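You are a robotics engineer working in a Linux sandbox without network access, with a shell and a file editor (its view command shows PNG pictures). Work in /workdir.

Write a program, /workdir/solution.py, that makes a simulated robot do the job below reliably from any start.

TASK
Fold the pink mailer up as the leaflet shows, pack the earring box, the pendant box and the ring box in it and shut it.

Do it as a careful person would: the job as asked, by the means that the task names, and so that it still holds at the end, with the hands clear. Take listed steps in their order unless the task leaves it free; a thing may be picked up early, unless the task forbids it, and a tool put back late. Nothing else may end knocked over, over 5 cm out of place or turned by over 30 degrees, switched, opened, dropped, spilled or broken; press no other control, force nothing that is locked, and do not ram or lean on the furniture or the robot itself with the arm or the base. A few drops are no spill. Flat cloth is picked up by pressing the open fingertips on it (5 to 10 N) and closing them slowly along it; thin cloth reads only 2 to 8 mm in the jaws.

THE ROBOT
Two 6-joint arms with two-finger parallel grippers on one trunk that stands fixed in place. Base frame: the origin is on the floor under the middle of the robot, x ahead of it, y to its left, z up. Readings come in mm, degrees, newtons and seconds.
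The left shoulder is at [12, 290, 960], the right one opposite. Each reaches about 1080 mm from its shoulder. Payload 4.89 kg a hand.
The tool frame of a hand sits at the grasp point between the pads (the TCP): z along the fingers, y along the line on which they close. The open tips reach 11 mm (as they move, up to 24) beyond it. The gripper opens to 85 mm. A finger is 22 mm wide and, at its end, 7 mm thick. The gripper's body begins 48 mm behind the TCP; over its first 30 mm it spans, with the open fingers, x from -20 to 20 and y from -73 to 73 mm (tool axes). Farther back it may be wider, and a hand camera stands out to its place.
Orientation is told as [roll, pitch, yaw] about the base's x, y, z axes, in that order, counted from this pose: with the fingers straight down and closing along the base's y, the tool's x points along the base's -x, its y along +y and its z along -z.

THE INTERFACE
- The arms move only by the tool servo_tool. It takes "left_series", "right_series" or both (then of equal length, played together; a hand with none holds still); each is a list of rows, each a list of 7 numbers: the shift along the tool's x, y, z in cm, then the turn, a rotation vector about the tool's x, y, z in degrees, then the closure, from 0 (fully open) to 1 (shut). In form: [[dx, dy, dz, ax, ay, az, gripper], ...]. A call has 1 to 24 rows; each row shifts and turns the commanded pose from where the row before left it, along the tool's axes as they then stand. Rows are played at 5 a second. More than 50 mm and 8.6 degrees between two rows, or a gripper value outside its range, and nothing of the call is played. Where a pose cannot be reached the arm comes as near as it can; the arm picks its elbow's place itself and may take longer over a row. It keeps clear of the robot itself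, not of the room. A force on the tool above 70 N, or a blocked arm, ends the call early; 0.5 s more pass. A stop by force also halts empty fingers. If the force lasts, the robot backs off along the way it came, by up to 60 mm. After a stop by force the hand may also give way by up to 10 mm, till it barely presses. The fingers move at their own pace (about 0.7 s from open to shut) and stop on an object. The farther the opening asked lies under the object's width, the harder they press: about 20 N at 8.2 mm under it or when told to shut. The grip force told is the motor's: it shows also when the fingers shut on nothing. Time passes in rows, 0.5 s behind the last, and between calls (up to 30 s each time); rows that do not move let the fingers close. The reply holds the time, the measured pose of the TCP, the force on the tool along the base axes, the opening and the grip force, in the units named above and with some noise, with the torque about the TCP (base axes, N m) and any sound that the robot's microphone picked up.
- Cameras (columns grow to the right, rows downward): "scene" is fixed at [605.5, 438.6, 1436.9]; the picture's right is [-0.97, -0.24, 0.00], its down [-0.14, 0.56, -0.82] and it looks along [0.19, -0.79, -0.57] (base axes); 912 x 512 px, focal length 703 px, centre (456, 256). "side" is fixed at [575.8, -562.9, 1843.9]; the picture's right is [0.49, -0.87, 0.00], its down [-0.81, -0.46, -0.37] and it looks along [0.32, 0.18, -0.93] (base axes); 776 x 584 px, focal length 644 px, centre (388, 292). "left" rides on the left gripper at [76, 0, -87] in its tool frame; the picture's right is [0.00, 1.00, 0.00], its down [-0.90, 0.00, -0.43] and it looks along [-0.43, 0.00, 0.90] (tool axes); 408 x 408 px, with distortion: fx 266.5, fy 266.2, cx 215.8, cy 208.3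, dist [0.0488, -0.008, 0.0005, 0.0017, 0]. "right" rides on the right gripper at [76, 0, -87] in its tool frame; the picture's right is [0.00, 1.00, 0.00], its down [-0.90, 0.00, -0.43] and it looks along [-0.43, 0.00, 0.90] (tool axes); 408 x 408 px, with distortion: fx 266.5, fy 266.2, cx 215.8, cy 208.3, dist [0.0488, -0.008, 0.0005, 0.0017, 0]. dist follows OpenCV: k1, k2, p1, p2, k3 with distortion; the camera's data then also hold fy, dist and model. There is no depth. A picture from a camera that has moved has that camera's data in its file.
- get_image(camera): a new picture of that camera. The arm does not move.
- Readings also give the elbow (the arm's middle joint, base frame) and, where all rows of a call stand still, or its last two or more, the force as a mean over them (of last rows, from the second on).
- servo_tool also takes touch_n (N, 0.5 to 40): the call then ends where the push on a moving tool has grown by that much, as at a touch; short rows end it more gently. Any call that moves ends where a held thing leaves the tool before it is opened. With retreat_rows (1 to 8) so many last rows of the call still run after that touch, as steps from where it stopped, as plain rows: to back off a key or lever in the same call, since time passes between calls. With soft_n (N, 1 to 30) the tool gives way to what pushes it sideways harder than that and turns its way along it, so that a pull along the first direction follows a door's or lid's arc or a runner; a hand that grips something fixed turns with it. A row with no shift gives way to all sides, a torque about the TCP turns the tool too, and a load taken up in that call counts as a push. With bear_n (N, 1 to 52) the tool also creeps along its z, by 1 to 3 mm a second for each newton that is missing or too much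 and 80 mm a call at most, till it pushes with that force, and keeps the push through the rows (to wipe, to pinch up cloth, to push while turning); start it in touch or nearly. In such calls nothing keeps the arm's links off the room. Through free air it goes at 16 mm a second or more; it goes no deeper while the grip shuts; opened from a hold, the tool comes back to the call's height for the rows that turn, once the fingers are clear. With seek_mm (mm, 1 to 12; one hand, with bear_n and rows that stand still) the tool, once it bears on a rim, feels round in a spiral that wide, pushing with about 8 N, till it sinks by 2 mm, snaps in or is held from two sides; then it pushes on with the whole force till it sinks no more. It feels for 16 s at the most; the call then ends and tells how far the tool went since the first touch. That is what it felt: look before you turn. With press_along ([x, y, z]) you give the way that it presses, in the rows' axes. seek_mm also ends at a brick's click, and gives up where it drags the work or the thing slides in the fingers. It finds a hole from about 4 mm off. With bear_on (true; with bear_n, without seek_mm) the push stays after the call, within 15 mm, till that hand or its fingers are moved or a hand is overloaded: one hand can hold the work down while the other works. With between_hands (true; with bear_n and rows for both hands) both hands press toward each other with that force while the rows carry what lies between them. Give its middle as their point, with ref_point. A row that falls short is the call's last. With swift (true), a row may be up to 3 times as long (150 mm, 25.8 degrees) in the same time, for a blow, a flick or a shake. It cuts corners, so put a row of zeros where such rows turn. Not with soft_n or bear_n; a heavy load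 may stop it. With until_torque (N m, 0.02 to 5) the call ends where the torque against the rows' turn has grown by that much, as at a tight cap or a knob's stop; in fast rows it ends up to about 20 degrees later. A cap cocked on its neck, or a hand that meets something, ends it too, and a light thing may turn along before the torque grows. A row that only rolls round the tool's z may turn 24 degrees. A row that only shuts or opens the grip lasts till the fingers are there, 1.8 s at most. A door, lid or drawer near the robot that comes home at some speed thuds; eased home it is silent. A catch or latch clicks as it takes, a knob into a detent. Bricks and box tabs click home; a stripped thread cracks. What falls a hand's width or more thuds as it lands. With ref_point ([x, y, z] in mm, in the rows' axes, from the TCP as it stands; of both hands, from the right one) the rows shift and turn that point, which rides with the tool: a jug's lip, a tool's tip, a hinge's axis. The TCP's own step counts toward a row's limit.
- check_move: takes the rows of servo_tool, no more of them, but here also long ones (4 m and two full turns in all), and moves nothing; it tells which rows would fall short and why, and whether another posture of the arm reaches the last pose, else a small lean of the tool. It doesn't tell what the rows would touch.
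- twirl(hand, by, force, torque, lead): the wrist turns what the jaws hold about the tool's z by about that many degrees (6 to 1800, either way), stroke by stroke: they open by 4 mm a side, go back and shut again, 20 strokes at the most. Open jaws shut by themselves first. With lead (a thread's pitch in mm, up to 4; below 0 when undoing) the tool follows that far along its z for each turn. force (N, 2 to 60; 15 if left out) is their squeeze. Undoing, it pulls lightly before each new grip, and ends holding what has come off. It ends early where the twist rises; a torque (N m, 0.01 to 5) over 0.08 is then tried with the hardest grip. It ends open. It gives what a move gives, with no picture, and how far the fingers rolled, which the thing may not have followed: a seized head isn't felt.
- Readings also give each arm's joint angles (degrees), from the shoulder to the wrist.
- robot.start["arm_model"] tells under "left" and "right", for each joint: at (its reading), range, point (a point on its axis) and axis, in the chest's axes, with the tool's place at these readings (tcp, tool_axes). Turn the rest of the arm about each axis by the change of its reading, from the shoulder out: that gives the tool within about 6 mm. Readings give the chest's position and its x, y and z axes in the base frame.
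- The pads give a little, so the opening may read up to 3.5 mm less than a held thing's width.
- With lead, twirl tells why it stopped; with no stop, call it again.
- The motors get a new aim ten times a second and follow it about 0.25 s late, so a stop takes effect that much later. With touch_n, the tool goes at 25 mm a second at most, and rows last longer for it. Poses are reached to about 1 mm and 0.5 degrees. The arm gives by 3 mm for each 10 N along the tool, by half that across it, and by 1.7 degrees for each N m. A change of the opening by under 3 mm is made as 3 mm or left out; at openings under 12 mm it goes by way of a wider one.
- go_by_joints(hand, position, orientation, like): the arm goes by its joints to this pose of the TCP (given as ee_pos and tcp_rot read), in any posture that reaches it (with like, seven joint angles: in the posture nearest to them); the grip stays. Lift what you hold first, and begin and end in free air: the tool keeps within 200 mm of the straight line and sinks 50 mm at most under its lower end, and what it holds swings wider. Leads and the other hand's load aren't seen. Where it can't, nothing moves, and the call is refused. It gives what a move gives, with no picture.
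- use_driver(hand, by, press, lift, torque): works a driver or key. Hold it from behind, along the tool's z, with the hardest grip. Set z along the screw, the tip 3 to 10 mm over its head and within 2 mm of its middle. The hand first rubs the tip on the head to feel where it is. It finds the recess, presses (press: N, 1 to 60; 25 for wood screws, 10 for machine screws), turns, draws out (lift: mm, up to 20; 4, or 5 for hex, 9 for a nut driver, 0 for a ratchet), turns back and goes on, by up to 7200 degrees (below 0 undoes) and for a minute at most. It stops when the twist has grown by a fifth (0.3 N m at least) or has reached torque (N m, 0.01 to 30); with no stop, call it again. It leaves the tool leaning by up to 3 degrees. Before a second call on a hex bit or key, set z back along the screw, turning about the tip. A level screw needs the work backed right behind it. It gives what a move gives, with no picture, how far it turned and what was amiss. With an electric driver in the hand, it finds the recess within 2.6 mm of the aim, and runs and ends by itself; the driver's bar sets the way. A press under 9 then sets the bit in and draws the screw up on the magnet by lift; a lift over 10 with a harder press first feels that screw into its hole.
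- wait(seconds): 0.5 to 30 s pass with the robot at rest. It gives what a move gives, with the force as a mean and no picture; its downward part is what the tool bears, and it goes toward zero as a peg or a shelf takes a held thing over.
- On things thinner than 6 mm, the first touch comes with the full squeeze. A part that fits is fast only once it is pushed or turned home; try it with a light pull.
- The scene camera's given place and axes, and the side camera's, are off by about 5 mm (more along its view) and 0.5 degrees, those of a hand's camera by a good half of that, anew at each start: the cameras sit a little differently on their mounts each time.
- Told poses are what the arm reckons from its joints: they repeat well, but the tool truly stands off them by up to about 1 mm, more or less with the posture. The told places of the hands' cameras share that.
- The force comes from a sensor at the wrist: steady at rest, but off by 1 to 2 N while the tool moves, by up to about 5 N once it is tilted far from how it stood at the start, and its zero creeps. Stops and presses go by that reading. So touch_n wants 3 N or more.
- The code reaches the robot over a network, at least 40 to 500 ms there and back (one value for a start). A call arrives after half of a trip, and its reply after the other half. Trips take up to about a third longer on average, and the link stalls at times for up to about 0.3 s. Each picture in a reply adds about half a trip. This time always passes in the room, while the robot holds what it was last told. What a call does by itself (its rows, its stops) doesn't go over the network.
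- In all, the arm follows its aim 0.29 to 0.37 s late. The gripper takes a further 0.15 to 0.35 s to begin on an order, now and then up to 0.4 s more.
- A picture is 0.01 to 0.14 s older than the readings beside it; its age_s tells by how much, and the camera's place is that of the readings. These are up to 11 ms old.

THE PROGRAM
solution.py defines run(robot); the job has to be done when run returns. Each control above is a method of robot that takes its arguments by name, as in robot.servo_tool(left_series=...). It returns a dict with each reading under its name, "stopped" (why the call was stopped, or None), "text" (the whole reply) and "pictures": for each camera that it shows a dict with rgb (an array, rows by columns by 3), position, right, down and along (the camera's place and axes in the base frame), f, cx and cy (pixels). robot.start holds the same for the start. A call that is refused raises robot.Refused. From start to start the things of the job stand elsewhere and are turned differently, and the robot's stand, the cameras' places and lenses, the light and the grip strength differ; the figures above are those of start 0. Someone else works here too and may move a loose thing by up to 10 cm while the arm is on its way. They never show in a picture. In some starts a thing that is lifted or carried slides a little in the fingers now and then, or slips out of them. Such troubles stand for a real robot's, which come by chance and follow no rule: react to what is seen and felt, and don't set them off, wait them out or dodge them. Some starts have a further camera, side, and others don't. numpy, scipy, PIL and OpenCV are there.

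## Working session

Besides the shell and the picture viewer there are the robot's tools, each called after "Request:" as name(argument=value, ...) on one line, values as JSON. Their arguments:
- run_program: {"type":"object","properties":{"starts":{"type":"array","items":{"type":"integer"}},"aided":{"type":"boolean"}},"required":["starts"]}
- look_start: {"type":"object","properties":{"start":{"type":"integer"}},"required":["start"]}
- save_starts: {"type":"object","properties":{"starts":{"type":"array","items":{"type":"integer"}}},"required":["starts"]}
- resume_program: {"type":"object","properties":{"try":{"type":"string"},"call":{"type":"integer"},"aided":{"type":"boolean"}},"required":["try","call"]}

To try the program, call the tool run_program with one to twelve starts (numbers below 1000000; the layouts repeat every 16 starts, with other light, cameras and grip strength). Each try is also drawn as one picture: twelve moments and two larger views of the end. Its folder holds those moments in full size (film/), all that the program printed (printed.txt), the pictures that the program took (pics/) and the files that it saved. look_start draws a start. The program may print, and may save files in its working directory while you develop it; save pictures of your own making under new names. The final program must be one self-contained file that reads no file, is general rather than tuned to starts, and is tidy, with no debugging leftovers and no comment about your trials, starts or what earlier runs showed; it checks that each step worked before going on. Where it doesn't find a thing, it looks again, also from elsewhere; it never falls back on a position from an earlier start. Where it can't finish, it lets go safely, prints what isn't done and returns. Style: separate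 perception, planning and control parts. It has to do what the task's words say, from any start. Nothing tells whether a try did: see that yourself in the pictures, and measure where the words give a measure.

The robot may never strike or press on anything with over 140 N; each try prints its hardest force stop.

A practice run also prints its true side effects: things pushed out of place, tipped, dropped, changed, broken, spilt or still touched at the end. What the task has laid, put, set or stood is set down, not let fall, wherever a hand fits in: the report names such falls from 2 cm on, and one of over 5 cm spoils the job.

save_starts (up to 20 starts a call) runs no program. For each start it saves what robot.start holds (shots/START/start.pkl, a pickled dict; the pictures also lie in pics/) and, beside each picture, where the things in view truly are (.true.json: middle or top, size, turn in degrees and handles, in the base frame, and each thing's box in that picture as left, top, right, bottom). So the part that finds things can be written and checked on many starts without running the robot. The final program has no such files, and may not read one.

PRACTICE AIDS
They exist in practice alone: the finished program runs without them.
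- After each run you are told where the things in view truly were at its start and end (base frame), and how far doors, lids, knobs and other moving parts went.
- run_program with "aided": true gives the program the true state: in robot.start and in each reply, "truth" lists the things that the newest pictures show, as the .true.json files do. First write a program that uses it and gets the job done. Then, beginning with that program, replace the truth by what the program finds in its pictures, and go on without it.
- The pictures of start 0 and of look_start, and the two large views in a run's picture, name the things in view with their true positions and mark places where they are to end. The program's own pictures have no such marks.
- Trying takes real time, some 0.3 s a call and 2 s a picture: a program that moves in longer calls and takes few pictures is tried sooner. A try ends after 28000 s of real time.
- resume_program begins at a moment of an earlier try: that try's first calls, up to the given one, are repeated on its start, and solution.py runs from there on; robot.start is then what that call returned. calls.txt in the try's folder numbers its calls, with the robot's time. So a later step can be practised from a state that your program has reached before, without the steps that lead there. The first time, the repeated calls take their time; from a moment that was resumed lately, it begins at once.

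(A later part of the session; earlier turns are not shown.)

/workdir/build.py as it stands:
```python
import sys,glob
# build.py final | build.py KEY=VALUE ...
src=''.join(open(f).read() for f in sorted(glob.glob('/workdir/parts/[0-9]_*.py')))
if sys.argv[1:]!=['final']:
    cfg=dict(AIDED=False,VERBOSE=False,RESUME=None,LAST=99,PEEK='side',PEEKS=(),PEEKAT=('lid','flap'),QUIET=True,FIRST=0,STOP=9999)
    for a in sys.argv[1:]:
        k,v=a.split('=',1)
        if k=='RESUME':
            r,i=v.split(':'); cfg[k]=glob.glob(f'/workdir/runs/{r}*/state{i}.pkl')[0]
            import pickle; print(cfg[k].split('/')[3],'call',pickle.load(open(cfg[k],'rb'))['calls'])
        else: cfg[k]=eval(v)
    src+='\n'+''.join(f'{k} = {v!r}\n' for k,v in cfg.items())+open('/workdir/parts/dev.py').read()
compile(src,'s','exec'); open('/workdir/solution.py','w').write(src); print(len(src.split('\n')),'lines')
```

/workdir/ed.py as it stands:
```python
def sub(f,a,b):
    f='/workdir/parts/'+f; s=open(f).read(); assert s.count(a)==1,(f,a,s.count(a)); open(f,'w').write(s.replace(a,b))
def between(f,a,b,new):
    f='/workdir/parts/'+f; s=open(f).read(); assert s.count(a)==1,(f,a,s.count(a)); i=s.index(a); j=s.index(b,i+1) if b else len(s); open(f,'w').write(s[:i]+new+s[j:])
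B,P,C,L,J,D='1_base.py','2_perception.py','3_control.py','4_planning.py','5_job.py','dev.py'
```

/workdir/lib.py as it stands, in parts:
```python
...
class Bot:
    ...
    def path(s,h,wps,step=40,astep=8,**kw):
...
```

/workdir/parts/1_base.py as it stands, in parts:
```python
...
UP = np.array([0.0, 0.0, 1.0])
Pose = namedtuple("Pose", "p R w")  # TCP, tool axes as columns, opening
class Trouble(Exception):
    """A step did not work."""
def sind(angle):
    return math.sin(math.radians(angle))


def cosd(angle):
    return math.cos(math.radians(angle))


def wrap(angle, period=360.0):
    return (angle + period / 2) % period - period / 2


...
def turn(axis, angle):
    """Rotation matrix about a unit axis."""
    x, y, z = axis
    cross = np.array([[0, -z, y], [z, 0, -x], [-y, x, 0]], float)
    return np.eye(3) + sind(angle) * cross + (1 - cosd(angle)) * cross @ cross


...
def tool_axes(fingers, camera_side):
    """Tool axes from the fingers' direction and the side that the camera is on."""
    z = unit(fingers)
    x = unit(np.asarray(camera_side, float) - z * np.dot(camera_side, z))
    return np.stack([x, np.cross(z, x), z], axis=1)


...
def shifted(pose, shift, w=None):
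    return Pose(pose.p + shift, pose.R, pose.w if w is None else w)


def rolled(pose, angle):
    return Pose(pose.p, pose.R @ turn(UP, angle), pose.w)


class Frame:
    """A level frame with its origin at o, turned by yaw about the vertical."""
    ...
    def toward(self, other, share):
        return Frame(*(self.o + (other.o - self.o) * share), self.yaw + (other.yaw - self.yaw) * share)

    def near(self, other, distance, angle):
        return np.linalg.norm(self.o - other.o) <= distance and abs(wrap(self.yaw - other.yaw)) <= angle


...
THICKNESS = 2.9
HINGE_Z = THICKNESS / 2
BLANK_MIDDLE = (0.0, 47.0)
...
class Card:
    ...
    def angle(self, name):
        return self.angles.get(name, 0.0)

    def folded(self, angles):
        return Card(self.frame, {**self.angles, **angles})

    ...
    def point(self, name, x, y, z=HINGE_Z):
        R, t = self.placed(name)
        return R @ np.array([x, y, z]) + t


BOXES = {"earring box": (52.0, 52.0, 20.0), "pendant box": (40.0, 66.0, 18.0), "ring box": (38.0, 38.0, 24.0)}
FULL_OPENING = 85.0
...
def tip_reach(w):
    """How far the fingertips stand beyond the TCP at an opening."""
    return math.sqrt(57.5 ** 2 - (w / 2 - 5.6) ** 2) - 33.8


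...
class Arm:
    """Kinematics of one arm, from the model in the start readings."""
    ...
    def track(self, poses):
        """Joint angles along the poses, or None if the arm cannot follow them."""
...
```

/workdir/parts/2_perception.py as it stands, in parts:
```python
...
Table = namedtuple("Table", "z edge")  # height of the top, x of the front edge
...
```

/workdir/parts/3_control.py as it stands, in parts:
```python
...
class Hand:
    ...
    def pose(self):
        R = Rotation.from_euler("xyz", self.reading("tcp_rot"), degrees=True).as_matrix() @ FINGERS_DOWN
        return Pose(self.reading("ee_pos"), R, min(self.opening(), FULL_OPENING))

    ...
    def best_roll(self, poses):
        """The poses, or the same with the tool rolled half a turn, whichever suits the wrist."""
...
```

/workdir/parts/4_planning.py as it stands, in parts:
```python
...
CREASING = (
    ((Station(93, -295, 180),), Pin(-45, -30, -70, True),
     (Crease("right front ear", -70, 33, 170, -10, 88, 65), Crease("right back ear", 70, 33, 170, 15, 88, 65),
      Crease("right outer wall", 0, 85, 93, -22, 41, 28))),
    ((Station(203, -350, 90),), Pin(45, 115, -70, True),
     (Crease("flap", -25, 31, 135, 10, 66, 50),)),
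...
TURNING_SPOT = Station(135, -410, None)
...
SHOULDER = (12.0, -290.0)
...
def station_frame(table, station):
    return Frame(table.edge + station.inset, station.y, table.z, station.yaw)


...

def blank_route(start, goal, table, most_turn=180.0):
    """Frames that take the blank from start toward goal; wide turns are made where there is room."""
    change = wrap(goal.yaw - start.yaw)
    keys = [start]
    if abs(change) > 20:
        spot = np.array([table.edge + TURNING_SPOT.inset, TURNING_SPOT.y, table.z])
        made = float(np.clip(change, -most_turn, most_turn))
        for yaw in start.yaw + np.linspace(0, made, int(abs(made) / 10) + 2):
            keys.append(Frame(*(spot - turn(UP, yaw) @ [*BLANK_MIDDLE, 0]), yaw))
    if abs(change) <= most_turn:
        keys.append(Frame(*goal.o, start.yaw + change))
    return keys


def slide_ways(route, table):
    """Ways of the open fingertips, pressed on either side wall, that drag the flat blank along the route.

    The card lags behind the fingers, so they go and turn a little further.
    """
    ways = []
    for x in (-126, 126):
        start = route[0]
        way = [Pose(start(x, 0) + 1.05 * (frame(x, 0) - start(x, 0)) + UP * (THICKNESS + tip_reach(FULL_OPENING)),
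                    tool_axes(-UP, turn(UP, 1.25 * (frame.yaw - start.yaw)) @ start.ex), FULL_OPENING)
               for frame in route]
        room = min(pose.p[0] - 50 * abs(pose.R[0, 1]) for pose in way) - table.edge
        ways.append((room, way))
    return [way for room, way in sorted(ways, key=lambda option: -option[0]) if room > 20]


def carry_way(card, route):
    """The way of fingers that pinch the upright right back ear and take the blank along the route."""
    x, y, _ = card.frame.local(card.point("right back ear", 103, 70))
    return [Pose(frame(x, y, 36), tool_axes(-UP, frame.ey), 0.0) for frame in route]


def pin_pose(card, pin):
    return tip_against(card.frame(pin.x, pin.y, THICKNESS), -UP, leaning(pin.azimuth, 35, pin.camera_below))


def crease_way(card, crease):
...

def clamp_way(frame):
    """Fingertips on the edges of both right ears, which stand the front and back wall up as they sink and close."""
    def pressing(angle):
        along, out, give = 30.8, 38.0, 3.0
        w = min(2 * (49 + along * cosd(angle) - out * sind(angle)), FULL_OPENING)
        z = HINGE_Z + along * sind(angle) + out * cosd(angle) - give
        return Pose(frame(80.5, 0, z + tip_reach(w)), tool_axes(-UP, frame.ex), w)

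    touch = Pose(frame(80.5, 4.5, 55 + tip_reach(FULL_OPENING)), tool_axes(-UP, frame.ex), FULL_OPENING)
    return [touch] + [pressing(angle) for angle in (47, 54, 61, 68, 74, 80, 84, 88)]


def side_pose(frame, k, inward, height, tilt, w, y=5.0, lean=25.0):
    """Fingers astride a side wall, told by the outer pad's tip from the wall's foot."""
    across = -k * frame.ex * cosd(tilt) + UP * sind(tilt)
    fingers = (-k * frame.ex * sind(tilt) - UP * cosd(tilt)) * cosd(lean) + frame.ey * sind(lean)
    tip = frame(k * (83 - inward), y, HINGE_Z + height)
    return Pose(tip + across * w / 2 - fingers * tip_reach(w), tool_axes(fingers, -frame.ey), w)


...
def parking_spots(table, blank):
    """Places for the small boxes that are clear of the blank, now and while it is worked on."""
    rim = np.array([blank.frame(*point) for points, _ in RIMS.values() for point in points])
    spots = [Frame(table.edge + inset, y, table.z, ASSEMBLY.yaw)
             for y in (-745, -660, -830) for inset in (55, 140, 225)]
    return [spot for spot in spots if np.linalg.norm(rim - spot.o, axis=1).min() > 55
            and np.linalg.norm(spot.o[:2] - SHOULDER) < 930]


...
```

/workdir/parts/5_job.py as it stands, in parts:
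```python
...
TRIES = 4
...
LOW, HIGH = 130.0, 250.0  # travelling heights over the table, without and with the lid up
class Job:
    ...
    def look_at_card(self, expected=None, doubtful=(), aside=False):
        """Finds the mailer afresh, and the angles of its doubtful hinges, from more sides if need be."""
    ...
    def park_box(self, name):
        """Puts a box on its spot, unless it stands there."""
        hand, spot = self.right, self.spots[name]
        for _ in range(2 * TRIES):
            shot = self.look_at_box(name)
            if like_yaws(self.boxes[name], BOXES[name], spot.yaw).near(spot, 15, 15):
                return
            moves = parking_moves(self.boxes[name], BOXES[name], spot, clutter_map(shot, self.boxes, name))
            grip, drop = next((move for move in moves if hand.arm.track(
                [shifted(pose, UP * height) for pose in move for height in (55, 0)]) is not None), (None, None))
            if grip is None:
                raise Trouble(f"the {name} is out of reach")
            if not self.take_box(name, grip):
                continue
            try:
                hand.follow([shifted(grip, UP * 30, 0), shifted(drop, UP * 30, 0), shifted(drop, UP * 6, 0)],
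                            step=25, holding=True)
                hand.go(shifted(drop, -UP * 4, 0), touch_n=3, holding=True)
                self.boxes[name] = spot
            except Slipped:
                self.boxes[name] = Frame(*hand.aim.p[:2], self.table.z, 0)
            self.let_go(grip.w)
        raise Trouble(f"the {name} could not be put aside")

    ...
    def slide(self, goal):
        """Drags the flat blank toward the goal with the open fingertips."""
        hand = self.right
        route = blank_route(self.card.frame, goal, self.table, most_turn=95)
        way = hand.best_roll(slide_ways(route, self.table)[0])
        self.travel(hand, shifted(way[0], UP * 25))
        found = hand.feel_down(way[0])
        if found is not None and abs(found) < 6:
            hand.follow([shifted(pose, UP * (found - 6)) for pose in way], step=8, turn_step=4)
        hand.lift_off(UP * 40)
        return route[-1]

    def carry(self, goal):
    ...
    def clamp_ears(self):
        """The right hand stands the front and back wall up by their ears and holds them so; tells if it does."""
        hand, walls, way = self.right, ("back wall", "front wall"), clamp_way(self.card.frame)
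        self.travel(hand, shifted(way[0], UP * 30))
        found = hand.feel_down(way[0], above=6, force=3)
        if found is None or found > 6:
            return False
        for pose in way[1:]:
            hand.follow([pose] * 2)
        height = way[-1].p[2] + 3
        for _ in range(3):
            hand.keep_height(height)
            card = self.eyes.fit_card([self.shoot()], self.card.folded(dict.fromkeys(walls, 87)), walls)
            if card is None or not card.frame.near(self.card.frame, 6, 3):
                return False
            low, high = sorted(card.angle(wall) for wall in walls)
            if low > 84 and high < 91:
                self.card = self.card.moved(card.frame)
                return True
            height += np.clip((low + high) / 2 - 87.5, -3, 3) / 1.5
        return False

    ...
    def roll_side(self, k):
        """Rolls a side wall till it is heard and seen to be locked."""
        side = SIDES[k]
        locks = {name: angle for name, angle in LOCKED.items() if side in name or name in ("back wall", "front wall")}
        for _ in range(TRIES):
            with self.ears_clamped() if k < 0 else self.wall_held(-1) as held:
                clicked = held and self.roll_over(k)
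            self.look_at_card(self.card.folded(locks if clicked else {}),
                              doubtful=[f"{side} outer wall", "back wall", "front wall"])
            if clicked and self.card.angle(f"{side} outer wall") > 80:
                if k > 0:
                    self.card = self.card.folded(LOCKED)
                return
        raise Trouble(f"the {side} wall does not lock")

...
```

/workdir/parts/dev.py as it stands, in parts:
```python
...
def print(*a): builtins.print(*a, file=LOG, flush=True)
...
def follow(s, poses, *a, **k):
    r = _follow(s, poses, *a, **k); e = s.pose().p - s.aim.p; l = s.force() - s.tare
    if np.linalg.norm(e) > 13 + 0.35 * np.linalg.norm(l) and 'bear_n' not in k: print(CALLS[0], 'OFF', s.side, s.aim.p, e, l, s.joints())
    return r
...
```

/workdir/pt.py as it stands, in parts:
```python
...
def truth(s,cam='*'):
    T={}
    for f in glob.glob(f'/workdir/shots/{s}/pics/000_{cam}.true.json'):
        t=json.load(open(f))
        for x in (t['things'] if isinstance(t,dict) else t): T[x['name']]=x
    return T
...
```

```bash
cd /workdir; grep "^  " runs/070_start11/log.txt | cut -c1-120 | tail -22; grep -v "^  " runs/070_start6/log.txt | cut -c1-170 | tail -26|head -12;  grep -v "^  " runs/070_start6/log.txt | cut -c1-170 | tail -1; cat > t.py <<'E'
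from pt import *
for s in range(16):
    T=truth(s); m=T['pink mailer']; edge=646 if s in(0,3,7,11,12) else 596; tb=Table(740,edge)
    fr=Frame(*m['centre'][:2],740,m['yaw']); route=blank_route(fr,station_frame(tb,CREASING[0][0][0]),tb,95); out=[]
    for x in(-126,126):
        way=[(fr(x,0)+1.05*(f(x,0)-fr(x,0)),turn(UP,1.25*(f.yaw-fr.yaw))@fr.ex) for f in route]
        out.append(round(min(p[0]-50*abs(e[1]) for p,e in way)-edge))
    print(s,edge,m['centre'][:2],m['yaw'],round(wrap(180-m['yaw'])),out,[ (n[:4],T[n]['centre'][:2]) for n in BOXES])
E
python3 t.py
```

```text
  267 l [ 695.6 -265.7  774.6] F [-1.4 -1.3 -0.1] o 27.3 row 1 held thing left the tool 
  278 l [ 702.1 -260.3  816.6] F [-1.3 -0.6 10.8] o 0.0  click
  296 r [ 697.  -411.3  774.6] F [ 0.8 -1.   1. ] o 27.7 row 1 held thing left the tool 
  303 r [ 704.3 -416.8  816. ] F [-1.7  0.1 16.2] o 0.0  click
178 card 0.97 [ 652. -336.] -90.0 t0 err [-0.3  1.2] -0.3 
185 card 0.89 [ 652. -336.] -90.0 t0 err [-1.5  2. ] -0.7 
198 card 0.91 [ 651. -337.] -91.0 t0 err [-0.2  1. ] -0.9 bw=36(37)
206 card 0.90 [ 651. -337.] -91.0 t0 err [-1.3  1.7] -1.0 
220 card 0.92 [ 653. -336.] -91.0 t0 err [-0.   0.7] -0.8 fw=44(44)
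== 6 rolling the side walls over call 220 
234 card 0.86 [ 653. -336.] -91.0 t0 err [-1.1  0.4] -0.7 bw=85(85) fw=86(85) lid=-5(0)
253 card 0.90 [ 657. -338.] -90.0 t0 err [-0.5  1. ] -0.6 bw=87(85) fw=88(151) rbe=82(89) rfe=83(89)
280 card 0.87 [ 657. -337.] -90.0 t0 err [-0.4  1.6] -0.7 bw=89(89) fw=89(88) row=89(90)
== 7 folding the wings call 280 
301 card 0.81 [ 656. -337.] -91.0 t0 err [-0.6  1.8] -0.1 rw=95(95)
320 card 0.86 [ 658. -337.] -92.0 t0 err [-0.4  1.4] 0.0 lw=92(92)
434 card 0.95 [ 660. -335.] -92.0 t0 err [-0.6  1.4] -0.6 lid=92(115) | earr [41.  1.] -1 | pend [-49.   1.] 0 | ring [-6. -0.] -1
0 646 [824.0, -364.0] -86.0 -94 [25, -64] [('earr', [960.0, -184.0]), ('pend', [887.0, -96.0]), ('ring', [795.0, -104.0])]
1 596 [758.0, -342.0] -85.0 -95 [24, -63] [('earr', [636.0, -87.0]), ('pend', [651.0, -187.0]), ('ring', [899.0, -168.0])]
2 596 [711.0, -406.0] -86.0 -94 [28, -61] [('earr', [715.0, -109.0]), ('pend', [783.0, -200.0]), ('ring', [917.0, -98.0])]
3 646 [835.0, -423.0] -65.0 -115 [-11, -21] [('earr', [717.0, -172.0]), ('pend', [936.0, -184.0]), ('ring', [854.0, -213.0])]
4 596 [773.0, -451.0] -76.0 -104 [6, -22] [('earr', [722.0, -195.0]), ('pend', [881.0, -188.0]), ('ring', [887.0, -279.0])]
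5 596 [727.0, -462.0] -44.0 -136 [-24, -16] [('earr', [926.0, -197.0]), ('pend', [826.0, -88.0]), ('ring', [796.0, -208.0])]
6 596 [774.0, -379.0] 44.0 136 [42, 46] [('earr', [732.0, -103.0]), ('pend', [810.0, -152.0]), ('ring', [965.0, -228.0])]
7 646 [828.0, -386.0] -177.0 -3 [214, -38] [('earr', [735.0, -179.0]), ('pend', [852.0, -209.0]), ('ring', [939.0, -151.0])]
8 596 [792.0, -363.0] -82.0 -98 [16, -24] [('earr', [796.0, -102.0]), ('pend', [707.0, -109.0]), ('ring', [884.0, -113.0])]
9 596 [815.0, -434.0] 24.0 156 [15, 74] [('earr', [657.0, -176.0]), ('pend', [774.0, -144.0]), ('ring', [918.0, -210.0])]
10 596 [824.0, -372.0] -81.0 -99 [13, -25] [('earr', [682.0, -153.0]), ('pend', [790.0, -98.0]), ('ring', [917.0, -176.0])]
11 646 [766.0, -498.0] -97.0 -83 [52, -58] [('earr', [728.0, -214.0]), ('pend', [920.0, -274.0]), ('ring', [683.0, -298.0])]
12 646 [877.0, -329.0] 166.0 14 [209, -43] [('earr', [714.0, -191.0]), ('pend', [818.0, -124.0]), ('ring', [949.0, -179.0])]
13 596 [819.0, -430.0] 169.0 11 [210, -42] [('earr', [720.0, -255.0]), ('pend', [832.0, -173.0]), ('ring', [869.0, -259.0])]
14 596 [774.0, -475.0] -58.0 -122 [-18, -21] [('earr', [727.0, -208.0]), ('pend', [806.0, -156.0]), ('ring', [944.0, -263.0])]
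15 596 [822.0, -468.0] -78.0 -102 [7, -25] [('earr', [765.0, -229.0]), ('pend', [652.0, -259.0]), ('ring', [845.0, -223.0])]
```

```bash
cd /workdir; python3 - <<'E'
import pickle,cv2,numpy as np
ims=[]
for r,c in(('070_start11',257),('070_start11',263),('070_start6',234)):
    R=pickle.load(open(f'runs/{r}/rec.pkl','rb')); x=next(x for x in R if x['call']==c)
    a=np.asarray(x['pic']['rgb'])[200:380,70:370,::-1]; a=(255*(a/255.)**0.6).astype(np.uint8); ims.append(cv2.resize(a,None,fx=1.7,fy=1.7,interpolation=cv2.INTER_CUBIC))
cv2.imwrite('pics/a.png',np.hstack(ims))
E
head -3 runs/070_start11/log.txt runs/070_start6/log.txt runs/064_start1/printed.txt | cut -c1-150
```

```text
==> runs/070_start11/log.txt <==
== 0 finding the things call 0 
19 calib z 740.5 [0.3 0.8 1.5] [0.12, 0.21, -0.18] [ 766. -498.] -97.0 t0 err [ 0.2 -0.1] 0.3 
== 1 clearing the boxes away call 19 645.0

==> runs/070_start6/log.txt <==
== 0 finding the things call 0 
19 calib z 740.6 [ 0.5  1.3 -1.5] [-0.11, -0.23, 0.4] [ 774. -379.] 44.0 t0 err [ 0.5 -0.8] -0.3 
== 1 clearing the boxes away call 19 596.0

==> runs/064_start1/printed.txt <==
== 0 finding the things call 0 
19 calib z 740.3 [-1.2  2.8  7.2] [-0.0, 0.14, 0.0] [ 758. -342.] -85.0 t0 err [ 0.1 -0.2] -0.3 
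19 ring 0.91 [ 896.5 -169. ] (array([-2.5, -1. ]), 0.5) 0
```

View /workdir/pics/a.png

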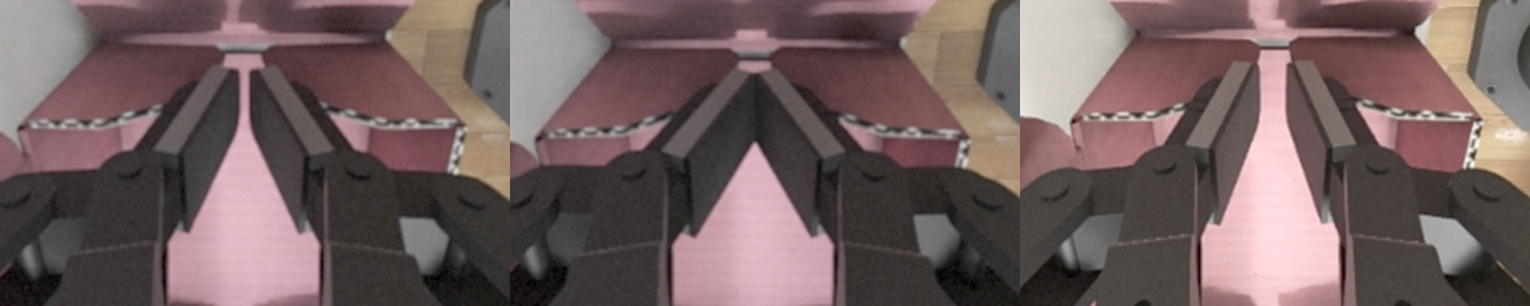

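```bash
cd /workdir; python3 build.py RESUME=070_start11:6 "PEEKAT=('back wall','front wall')" "PEEK='right'" "PEEKS=[('Hand','follow')]" STOP=268
```

```text
070_start11 call 242
1838 lines
```

Request:
resume_program(try="070_start11", call=242, aided=true)

```text
start 11: the program ran to its end; ended at 556 s after 27 calls; force stops 0; side effects: mailer right front ear is still touched; mailer right back ear is still touched; mailer lid is still touched; mailer right dust is still touched; picture: runs/071_start11/film.png
truly, at the start (base frame, mm): pink mailer middle [766.0, -498.0, 741.0], turned -97.0 degrees; earring box middle [728.0, -214.0, 750.0], turned -16.0 degrees; pink mailer inside top [770.0, -498.0, 743.0], turned -97.0 degrees; pendant box middle [920.0, -274.0, 749.0], turned -124.0 degrees; ring box middle [683.0, -298.0, 752.0], turned -28.0 degrees; polish jar middle [755.0, -85.0, 760.0], turned -90.0 degrees; cleaner bottle middle [755.0, -142.0, 773.0], turned -90.0 degrees; wax stick middle [813.0, -85.0, 763.0], turned -90.0 degrees; ear back tin middle [817.0, -142.0, 760.0], turned -90.0 degrees; dusting brush middle [865.0, -85.0, 772.0], turned -90.0 degrees; pink mailer right front ear middle [684.0, -589.0, 741.0], turned to -0.0 degrees (shut 90.0, open 0.0); pink mailer front wall middle [694.0, -489.0, 741.0], turned to 0.0 degrees (shut 90.0, open 0.0); yellow cloth middle [881.0, 78.0, 756.0], its own corners [[781.0, 109.0, 752.0], [801.0, 40.0, 752.0], [966.0, 64.0, 741.0], [954.0, 160.0, 741.0]], 29% lying open; buffing block middle [893.0, -142.0, 758.0], turned -90.0 degrees
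truly, at the end (base frame, mm): pink mailer middle [699.0, -337.0, 742.0], turned -91.0 degrees; earring box middle [701.0, -829.0, 750.0], turned 0.0 degrees; pink mailer inside top [703.0, -337.0, 743.0], turned -91.0 degrees; pendant box middle [787.0, -745.0, 749.0], turned -90.0 degrees; ring box middle [702.0, -745.0, 752.0], turned 0.0 degrees; pink mailer right back ear middle [728.0, -418.0, 766.0], turned to 87.8 degrees (shut 90.0, open 0.0); pink mailer right front ear middle [668.0, -417.0, 766.0], turned to 87.6 degrees (shut 90.0, open 0.0); pink mailer right outer wall middle [697.0, -439.0, 757.0], turned to 40.0 degrees (shut 90.0, open 0.0); pink mailer right wall top middle [697.0, -460.0, 775.0], turned to 1.1 degrees (shut 90.0, open 0.0); pink mailer right inner wall middle [696.0, -479.0, 792.0], turned to 1.1 degrees (shut 90.0, open 0.0); pink mailer right lid wing middle [759.0, -427.0, 837.0], turned to -0.6 degrees (shut 90.0, open 0.0); pink mailer back wall middle [750.0, -338.0, 766.0], turned to 85.1 degrees (shut 90.0, open 0.0); pink mailer front wall middle [649.0, -336.0, 765.0], turned to 85.6 degrees (shut 90.0, open 0.0); pink mailer lid middle [760.0, -338.0, 836.0], turned to -4.4 degrees (shut 90.0, open 0.0); pink mailer tuck flap middle [750.0, -338.0, 894.0], turned to 67.2 degrees (shut 90.0, open 0.0); pink mailer left front ear middle [671.0, -256.0, 766.0], turned to 88.2 degrees (shut 90.0, open 0.0)
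truly, parts that move: pink mailer right front ear turns from 90 (shut) to 0 (open) degrees: -0 at the start, -0 to 167.7 on the way, 87.6 at the end; pink mailer front wall turns from 90 (shut) to 0 (open) degrees: 0 at the start, 0 to 85.6 on the way, 85.6 at the end; pink mailer right wall top turns from 90 (shut) to 0 (open) degrees: -0 at the start, -0 to 6.6 on the way, 1.1 at the end; pink mailer right inner wall turns from 90 (shut) to 0 (open) degrees: 0 at the start, 0 to 5.6 on the way, 1.1 at the end; pink mailer right outer wall turns from 90 (shut) to 0 (open) degrees: -0 at the start, -0.2 to 86.5 on the way, 40 at the end; pink mailer right back ear turns from 90 (shut) to 0 (open) degrees: 0 at the start, 0 to 167.3 on the way, 87.8 at the end; pink mailer back wall turns from 90 (shut) to 0 (open) degrees: -0 at the start, -0.1 to 85.1 on the way, 85.1 at the end; pink mailer right lid wing turns from 90 (shut) to 0 (open) degrees: 0 at the start, -0.6 to 0.7 on the way, -0.6 at the end
269 TROUBLE stop
```

```bash
cd /workdir; cut -c1-150 runs/071_start11/log.txt; python3 - <<'E'
import glob,cv2,numpy as np,os
fs=sorted(glob.glob('runs/071_start11/pics/*_right.png'),key=lambda x:int(os.path.basename(x).split('_')[0]))[-9:]
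ims=[]
for f in fs:
    a=cv2.imread(f)[190:370,60:380]; a=(255*(a/255.)**0.6).astype(np.uint8); a=cv2.resize(a,None,fx=1.5,fy=1.5,interpolation=cv2.INTER_CUBIC); cv2.putText(a,os.path.basename(f),(4,16),0,.5,(0,255,255),1); ims.append(a)
cv2.imwrite('pics/a.png',np.vstack([np.hstack(ims[i:i+3]) for i in (0,3,6)]))
E
```

```text
== 6 rolling the side walls over call 242 
244 pk (700.0, -337.0, 741.0, -91.0, 0) bw=35 fw=41 | r [80.4  3.8 94.7] F[-1.9  1.   0.1] o85.0
246 pk (700.0, -337.0, 741.0, -91.0, 0) bw=35 fw=41 | r [81.   4.2 71.1] F[ 0.  -0.6  0.1] o85.0
248 pk (699.0, -337.0, 741.0, -91.0, 0) bw=35 fw=41 | r [80.9  4.7 65.6] F[ 0.6 -0.2  0.7] o85.0
250 pk (699.0, -337.0, 741.0, -91.0, 0) bw=49 fw=49 | r [81.   0.1 61.2] F[ 0.9 -0.9  7.4] o85.0
252 pk (699.0, -337.0, 741.0, -91.0, 0) bw=53 fw=53 | r [81.   0.6 64. ] F[ 0.4 -0.7  6.9] o76.4
254 pk (699.0, -337.0, 742.0, -91.0, 0) bw=61 fw=62 | r [80.6  1.2 65.8] F[0.5 0.3 8.1] o62.4
256 pk (699.0, -337.0, 741.0, -91.0, 0) bw=65 fw=65 | r [80.5  0.9 66. ] F[ 0.8 -0.4  7.8] o53.0
258 pk (699.0, -337.0, 741.0, -91.0, 0) bw=73 fw=72 | r [80.7  0.2 64.1] F[ 0.5 -1.2  7.8] o42.9
260 pk (699.0, -337.0, 742.0, -91.0, 0) bw=78 fw=77 | r [81.   0.6 62.3] F[0.4 0.4 8.2] o35.9
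262 pk (699.0, -337.0, 742.0, -91.0, 0) bw=80 fw=80 | r [81.   0.6 60. ] F[-0.3  0.2  7.2] o31.6
264 pk (699.0, -337.0, 741.0, -91.0, 0) bw=83 fw=83 | r [80.5  0.8 57.8] F[ 0.6 -0.9  8.1] o27.3
266 pk (699.0, -337.0, 741.0, -91.0, 0) bw=84 fw=84 | r [80.7  0.7 57.3] F[ 0.  -0.5  8.1] o26.5
267 card 0.84 [ 699. -337.] -91.0 t0 err [-0.7  0.2] -0.2 bw=84(83) fw=84(85)
269 pk (699.0, -337.0, 742.0, -91.0, 0) bw=85 fw=86 | r [81.   1.  55.5] F[-0.1 -0.3 10.1] o27.7
269 TROUBLE stop ['roll_sides', 'roll_side', '__enter__', 'ears_clamped', 'clamp_ears', 'keep_height', 'g', 'peek']
```

View /workdir/pics/a.png

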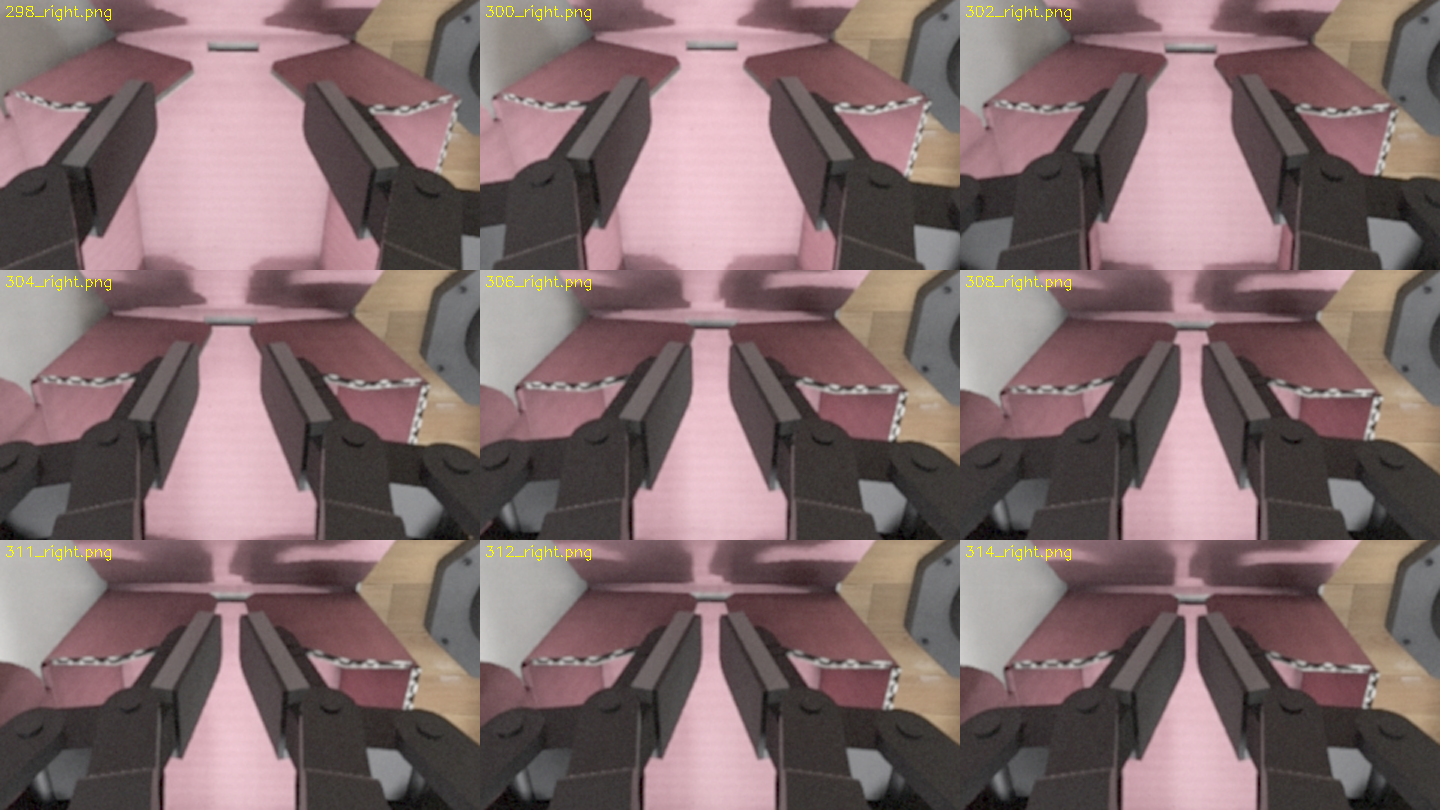

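```bash
cd /workdir; cat > t.py <<'E'
from ed import *
between(L,'def clamp_way(','def side_pose(','''def clamp_way(card):
    """Fingertips on the corners of both right ears, which stand the back and front wall up as they sink and close."""
    def corner(angle):
        along, out = 30.8, 44.5
        return 49 + along * cosd(angle) - out * sind(angle), HINGE_Z + along * sind(angle) + out * cosd(angle)

    def pressing(back, front, give):
        (y_back, z), (y_front, _) = corner(back), corner(front)
        w = float(np.clip(y_back + y_front - 2, 13, FULL_OPENING))
        return Pose(card.frame(80.5, (y_back - y_front) / 2, z - give + tip_reach(w)), tool_axes(-UP, card.frame.ex), w)

    back, front = card.angle("back wall"), card.angle("front wall")
    return [pressing(back, front, 0), pressing(back, front, 2)] + [pressing(a, a, 3) for a in range(46, 89, 2)]


''')
between(L,'def blank_route(','def carry_way(','''def blank_route(start, goal, table, most_turn=180.0):
    """Frames that take the blank from start toward goal; wide turns are made where there is room."""
    change = wrap(goal.yaw - start.yaw)
    keys = [start]
    if abs(change) > 20:
        spot = np.array([table.edge + TURNING_SPOT.inset, TURNING_SPOT.y, table.z])
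        made = float(np.clip(change, -most_turn, most_turn))
        for yaw in start.yaw + np.linspace(0, made, int(abs(made) / 10) + 2):
            keys.append(Frame(*(spot - turn(UP, yaw) @ [*BLANK_MIDDLE, 0]), yaw))
    if abs(change) <= most_turn:
        keys.append(Frame(*goal.o, start.yaw + change))
    return [start] + [a.toward(b, share) for a, b in zip(keys, keys[1:])
                      for share in np.linspace(0, 1, int(np.linalg.norm(b.o - a.o) / 30) + 2)[1:]]


def within_reach(point):
    return np.linalg.norm(point[:2] - SHOULDER) < 930


def slide_way(route, table):
    """The way of the open fingertips, pressed on a side wall, that drags the flat blank along the route
    for as long as they stay on the table; and the frame that the blank comes to.

    The card lags behind the fingers, so they go and turn a little further.
    """
    options, start = [], route[0]
    for x in (-126, 126):
        way = [Pose(start(x, 0) + 1.05 * (frame(x, 0) - start(x, 0)) + UP * (THICKNESS + tip_reach(FULL_OPENING)),
                    tool_axes(-UP, turn(UP, 1.25 * (frame.yaw - start.yaw)) @ start.ex), FULL_OPENING)
               for frame in route]
        rooms = [(pose.p[0] - 50 * abs(pose.R[0, 1]) - table.edge) * within_reach(pose.p) for pose in way]
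        count = next((i for i, room in enumerate(rooms) if room < 20), len(way))
        options.append((count, min(rooms), way[:count]))
    count, _, way = max(options, key=lambda option: option[:2])
    if count < 2:
        raise Trouble("the mailer lies where it cannot be dragged")
    return way, route[count - 1]


''')
sub(L,'''.min() > 55
            and np.linalg.norm(spot.o[:2] - SHOULDER) < 930]''','''.min() > 55 and within_reach(spot.o)]''')
sub(J,'''        route = blank_route(self.card.frame, goal, self.table, most_turn=95)
        way = hand.best_roll(slide_ways(route, self.table)[0])
''','''        way, reached = slide_way(blank_route(self.card.frame, goal, self.table, most_turn=95), self.table)
        way = hand.best_roll(way)
''')
sub(J,"        return route[-1]\n","        return reached\n")
sub(J,"for height in (55, 0)]","for height in (LOW, 55, 0)]")
sub(J,"clamp_way(self.card.frame)","clamp_way(self.card)")
sub(J,'''        for pose in way[1:]:
            hand.follow([pose] * 2)
        height = way[-1].p[2] + 3
        for _ in range(3):''','''        hand.follow(way[1:] + way[-1:])
        height = way[-1].p[2] + 3
        for _ in range(TRIES):''')
sub(J,"np.clip((low + high) / 2 - 87.5, -3, 3) / 1.5","np.clip((low + high) / 2 - 87.5, -5, 5) / 1.6")
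sub(J,'''            self.look_at_card(self.card.folded(locks if clicked else {}),
                              doubtful=[f"{side} outer wall", "back wall", "front wall"])
''','''            if clicked:
                self.look_at_card(self.card.folded(locks), doubtful=[f"{side} outer wall"])
            else:
                self.look_at_card(doubtful=[name for name in locks if "ear" not in name])
''')
E
python3 t.py; cat > t.py <<'E'
from pt import *
arm=Arm(pickle.load(open('shots/0/start.pkl','rb')),'right')
for s in range(16):
    T=truth(s); m=T['pink mailer']; edge=646 if s in(0,3,7,11,12) else 596; tb=Table(740,edge)
    fr=Frame(*m['centre'][:2],740,m['yaw']); goal=station_frame(tb,CREASING[0][0][0]); out=[]
    while not fr.near(goal,6,3) and len(out)<6:
        way,fr=slide_way(blank_route(fr,goal,tb,95),tb); out.append((len(way),fr.o[:2].round().tolist(),round(fr.yaw),any(arm.track([rolled(p,r) for p in [shifted(way[0],UP*120)]+way]) is not None for r in(0,180))))
    print(s,m['yaw'],out)
E
python3 t.py; python3 build.py RESUME=070_start11:6 "PEEKAT=('back wall','front wall')" "PEEK='right'" "PEEKS=[('Hand','follow')]" STOP=252
```

```text
0 -86.0 [(18, [739.0, -295.0], -180, True)]
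1 -85.0 [(18, [689.0, -295.0], -180, True)]
2 -86.0 [(15, [689.0, -295.0], -180, True)]
3 -65.0 [(8, [734.0, -407.0], -94, True), (14, [739.0, -295.0], -180, True)]
4 -76.0 [(7, [684.0, -406.0], -95, True), (14, [689.0, -295.0], -180, True)]
5 -44.0 [(8, [684.0, -409.0], -92, True), (14, [689.0, -295.0], -180, True)]
6 44.0 [(14, [762.0, -375.0], 139, True), (10, [689.0, -295.0], 180, True)]
7 -177.0 [(2, [810.0, -368.0], -178, True), (5, [739.0, -295.0], -180, True)]
8 -82.0 [(7, [684.0, -409.0], -92, True), (14, [689.0, -295.0], -180, True)]
9 24.0 [(14, [772.0, -387.0], 119, True), (12, [689.0, -295.0], 180, True)]
10 -81.0 [(7, [684.0, -410.0], -90, True), (14, [689.0, -295.0], -180, True)]
11 -97.0 [(17, [739.0, -295.0], -180, True)]
070_start11 call 242
1850 linesTraceback (most recent call last):
  File "/workdir/t.py", line 7, in <module>
    way,fr=slide_way(blank_route(fr,goal,tb,95),tb); out.append((len(way),fr.o[:2].round().tolist(),round(fr.yaw),any(arm.track([rolled(p,r) for p in [shifted(way[0],UP*120)]+way]) is not None for r in(0,180))))
           ~~~~~~~~~^^^^^^^^^^^^^^^^^^^^^^^^^^^^^^^
  File "sol", line 1034, in slide_way
pt.Trouble: the mailer lies where it cannot be dragged
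```

Request:
resume_program(try="070_start11", call=242, aided=true)

```text
start 11: the program ran to its end; ended at 543 s after 12 calls; force stops 0; side effects: mailer right front ear is still touched; mailer right back ear is still touched; mailer right dust is still touched; picture: runs/072_start11/film.png
truly, at the start (base frame, mm): pink mailer middle [766.0, -498.0, 741.0], turned -97.0 degrees; earring box middle [728.0, -214.0, 750.0], turned -16.0 degrees; pink mailer inside top [770.0, -498.0, 743.0], turned -97.0 degrees; pendant box middle [920.0, -274.0, 749.0], turned -124.0 degrees; ring box middle [683.0, -298.0, 752.0], turned -28.0 degrees; polish jar middle [755.0, -85.0, 760.0], turned -90.0 degrees; cleaner bottle middle [755.0, -142.0, 773.0], turned -90.0 degrees; wax stick middle [813.0, -85.0, 763.0], turned -90.0 degrees; ear back tin middle [817.0, -142.0, 760.0], turned -90.0 degrees; dusting brush middle [865.0, -85.0, 772.0], turned -90.0 degrees; pink mailer right front ear middle [684.0, -589.0, 741.0], turned to -0.0 degrees (shut 90.0, open 0.0); pink mailer front wall middle [694.0, -489.0, 741.0], turned to 0.0 degrees (shut 90.0, open 0.0); yellow cloth middle [881.0, 78.0, 756.0], its own corners [[781.0, 109.0, 752.0], [801.0, 40.0, 752.0], [966.0, 64.0, 741.0], [954.0, 160.0, 741.0]], 29% lying open; buffing block middle [893.0, -142.0, 758.0], turned -90.0 degrees
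truly, at the end (base frame, mm): pink mailer middle [699.0, -337.0, 742.0], turned -91.0 degrees; earring box middle [701.0, -829.0, 750.0], turned 0.0 degrees; pink mailer inside top [703.0, -337.0, 743.0], turned -91.0 degrees; pendant box middle [787.0, -745.0, 749.0], turned -90.0 degrees; ring box middle [702.0, -745.0, 752.0], turned 0.0 degrees; pink mailer right front ear middle [668.0, -417.0, 765.0], turned to 88.0 degrees (shut 90.0, open 0.0); pink mailer right back ear middle [728.0, -418.0, 766.0], turned to 87.8 degrees (shut 90.0, open 0.0); pink mailer right outer wall middle [697.0, -439.0, 757.0], turned to 40.0 degrees (shut 90.0, open 0.0); pink mailer right wall top middle [697.0, -460.0, 775.0], turned to 1.1 degrees (shut 90.0, open 0.0); pink mailer right inner wall middle [696.0, -479.0, 792.0], turned to 1.1 degrees (shut 90.0, open 0.0); pink mailer right lid wing middle [757.0, -428.0, 837.0], turned to -0.2 degrees (shut 90.0, open 0.0); pink mailer front wall middle [649.0, -336.0, 765.0], turned to 87.1 degrees (shut 90.0, open 0.0); pink mailer back wall middle [750.0, -338.0, 766.0], turned to 85.3 degrees (shut 90.0, open 0.0); pink mailer lid middle [759.0, -339.0, 836.0], turned to -3.6 degrees (shut 90.0, open 0.0); pink mailer tuck flap middle [748.0, -339.0, 894.0], turned to 67.2 degrees (shut 90.0, open 0.0); pink mailer left front ear middle [672.0, -256.0, 765.0], turned to 88.3 degrees (shut 90.0, open 0.0)
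truly, parts that move: pink mailer right front ear turns from 90 (shut) to 0 (open) degrees: -0 at the start, -0 to 88 on the way, 88 at the end; pink mailer front wall turns from 90 (shut) to 0 (open) degrees: 0 at the start, 0 to 87.1 on the way, 87.1 at the end; pink mailer right inner wall turns from 90 (shut) to 0 (open) degrees: 1.1 at the start, 1.1 to 1.1 on the way, 1.1 at the end; pink mailer right wall top turns from 90 (shut) to 0 (open) degrees: 1.1 at the start, 1.1 to 1.1 on the way, 1.1 at the end; pink mailer right outer wall turns from 90 (shut) to 0 (open) degrees: 40 at the start, 40 to 40 on the way, 40 at the end; pink mailer right back ear turns from 90 (shut) to 0 (open) degrees: 87.6 at the start, 87.5 to 87.8 on the way, 87.8 at the end; pink mailer right lid wing turns from 90 (shut) to 0 (open) degrees: 0.7 at the start, -0.2 to 0.7 on the way, -0.2 at the end; pink mailer tuck flap turns from 90 (shut) to 0 (open) degrees: 67.2 at the start, 67.2 to 67.2 on the way, 67.2 at the end
254 TROUBLE stop
```

```bash
cd /workdir; r=$(ls -d runs/*|tail -1); cut -c1-150 $r/log.txt; python3 - $r <<'E'
import glob,cv2,numpy as np,os,sys
fs=sorted(glob.glob(sys.argv[1]+'/pics/*_right.png'),key=lambda x:int(os.path.basename(x).split('_')[0]))[-3:]
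ims=[]
for f in fs:
    a=cv2.imread(f)[190:370,60:380]; a=(255*(a/255.)**0.6).astype(np.uint8); a=cv2.resize(a,None,fx=1.3,fy=1.3,interpolation=cv2.INTER_CUBIC); cv2.putText(a,os.path.basename(f),(4,16),0,.5,(0,255,255),1); ims.append(a)
cv2.imwrite('pics/a.png',np.hstack(ims))
E
```

```text
== 6 rolling the side walls over call 242 
244 pk (700.0, -337.0, 741.0, -91.0, 0) bw=35 fw=41 | r [80.5  2.6 95.3] F[-1.6  1.   0.4] o85.0
246 pk (700.0, -337.0, 741.0, -91.0, 0) bw=35 fw=41 | r [80.8  2.8 72.3] F[ 0.  -0.1  0. ] o85.0
248 pk (699.0, -337.0, 741.0, -91.0, 0) bw=35 fw=41 | r [80.9  3.6 65.6] F[ 0.6 -0.3  1. ] o85.0
250 pk (699.0, -337.0, 742.0, -91.0, 0) bw=83 fw=85 | r [80.8  0.4 59. ] F[ 0.5 -0.7 10.5] o14.0
252 pk (699.0, -337.0, 742.0, -91.0, 0) bw=84 fw=86 | r [80.5  0.4 58.1] F[ 0.2 -0.2 10.6] o14.8
254 pk (699.0, -337.0, 742.0, -91.0, 0) bw=85 fw=87 | r [80.5  0.5 57.2] F[-0.1 -0.3 11. ] o15.2
254 TROUBLE stop ['roll_sides', 'roll_side', '__enter__', 'ears_clamped', 'clamp_ears', 'keep_height', 'g', 'peek']
```

View /workdir/pics/a.png

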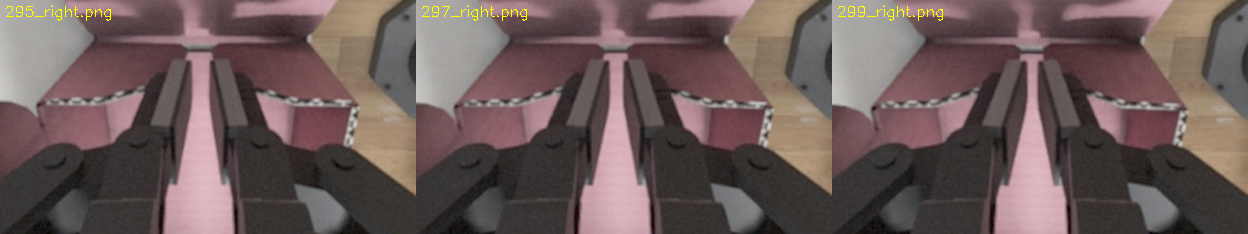

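```bash
cd /workdir; cp t.py t_slide.py; cat > t.py <<'E'
from ed import *
sub(L,"    for x in (-126, 126):","    for x in (-126, 126, 0):")
sub(L,'''        options.append((count, min(rooms), way[:count]))
    count, _, way = max(options, key=lambda option: option[:2])
    if count < 2:
        raise Trouble("the mailer lies where it cannot be dragged")
    return way, route[count - 1]
''','''        if count > 1:
            options.append((x != 0, count, min(rooms), way[:count]))
    if not options:
        raise Trouble("the mailer lies where it cannot be dragged")
    way = max(options, key=lambda option: option[:3])[3]
    return way, route[len(way) - 1]
''')
sub(L,'''    """The way of the open fingertips, pressed on a side wall, that drags the flat blank along the route
    for as long as they stay on the table; and the frame that the blank comes to.

    The card lags behind the fingers, so they go and turn a little further.''','''    """The way of the open fingertips that drags the flat blank along the route for as long as they stay on
    the table, and the frame that the blank comes to.

    It turns best when pressed on a side wall.  It lags behind the fingers, so they go and turn a little further.''')
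sub(J,"way[-1].p[2] + 3","way[-1].p[2] + 2")
E
python3 t.py; python3 t_slide.py | tail -4; python3 build.py LAST=99
```

```text
12 166.0 [(3, [822.0, -315.0], 172, True), (4, [739.0, -295.0], 180, True)]
13 169.0 [(4, [763.0, -372.0], 174, True), (5, [689.0, -295.0], 180, True)]
14 -58.0 [(8, [684.0, -413.0], -86, True), (15, [689.0, -295.0], -180, True)]
15 -78.0 [(7, [684.0, -412.0], -88, True), (15, [689.0, -295.0], -180, True)]
1851 lines
```

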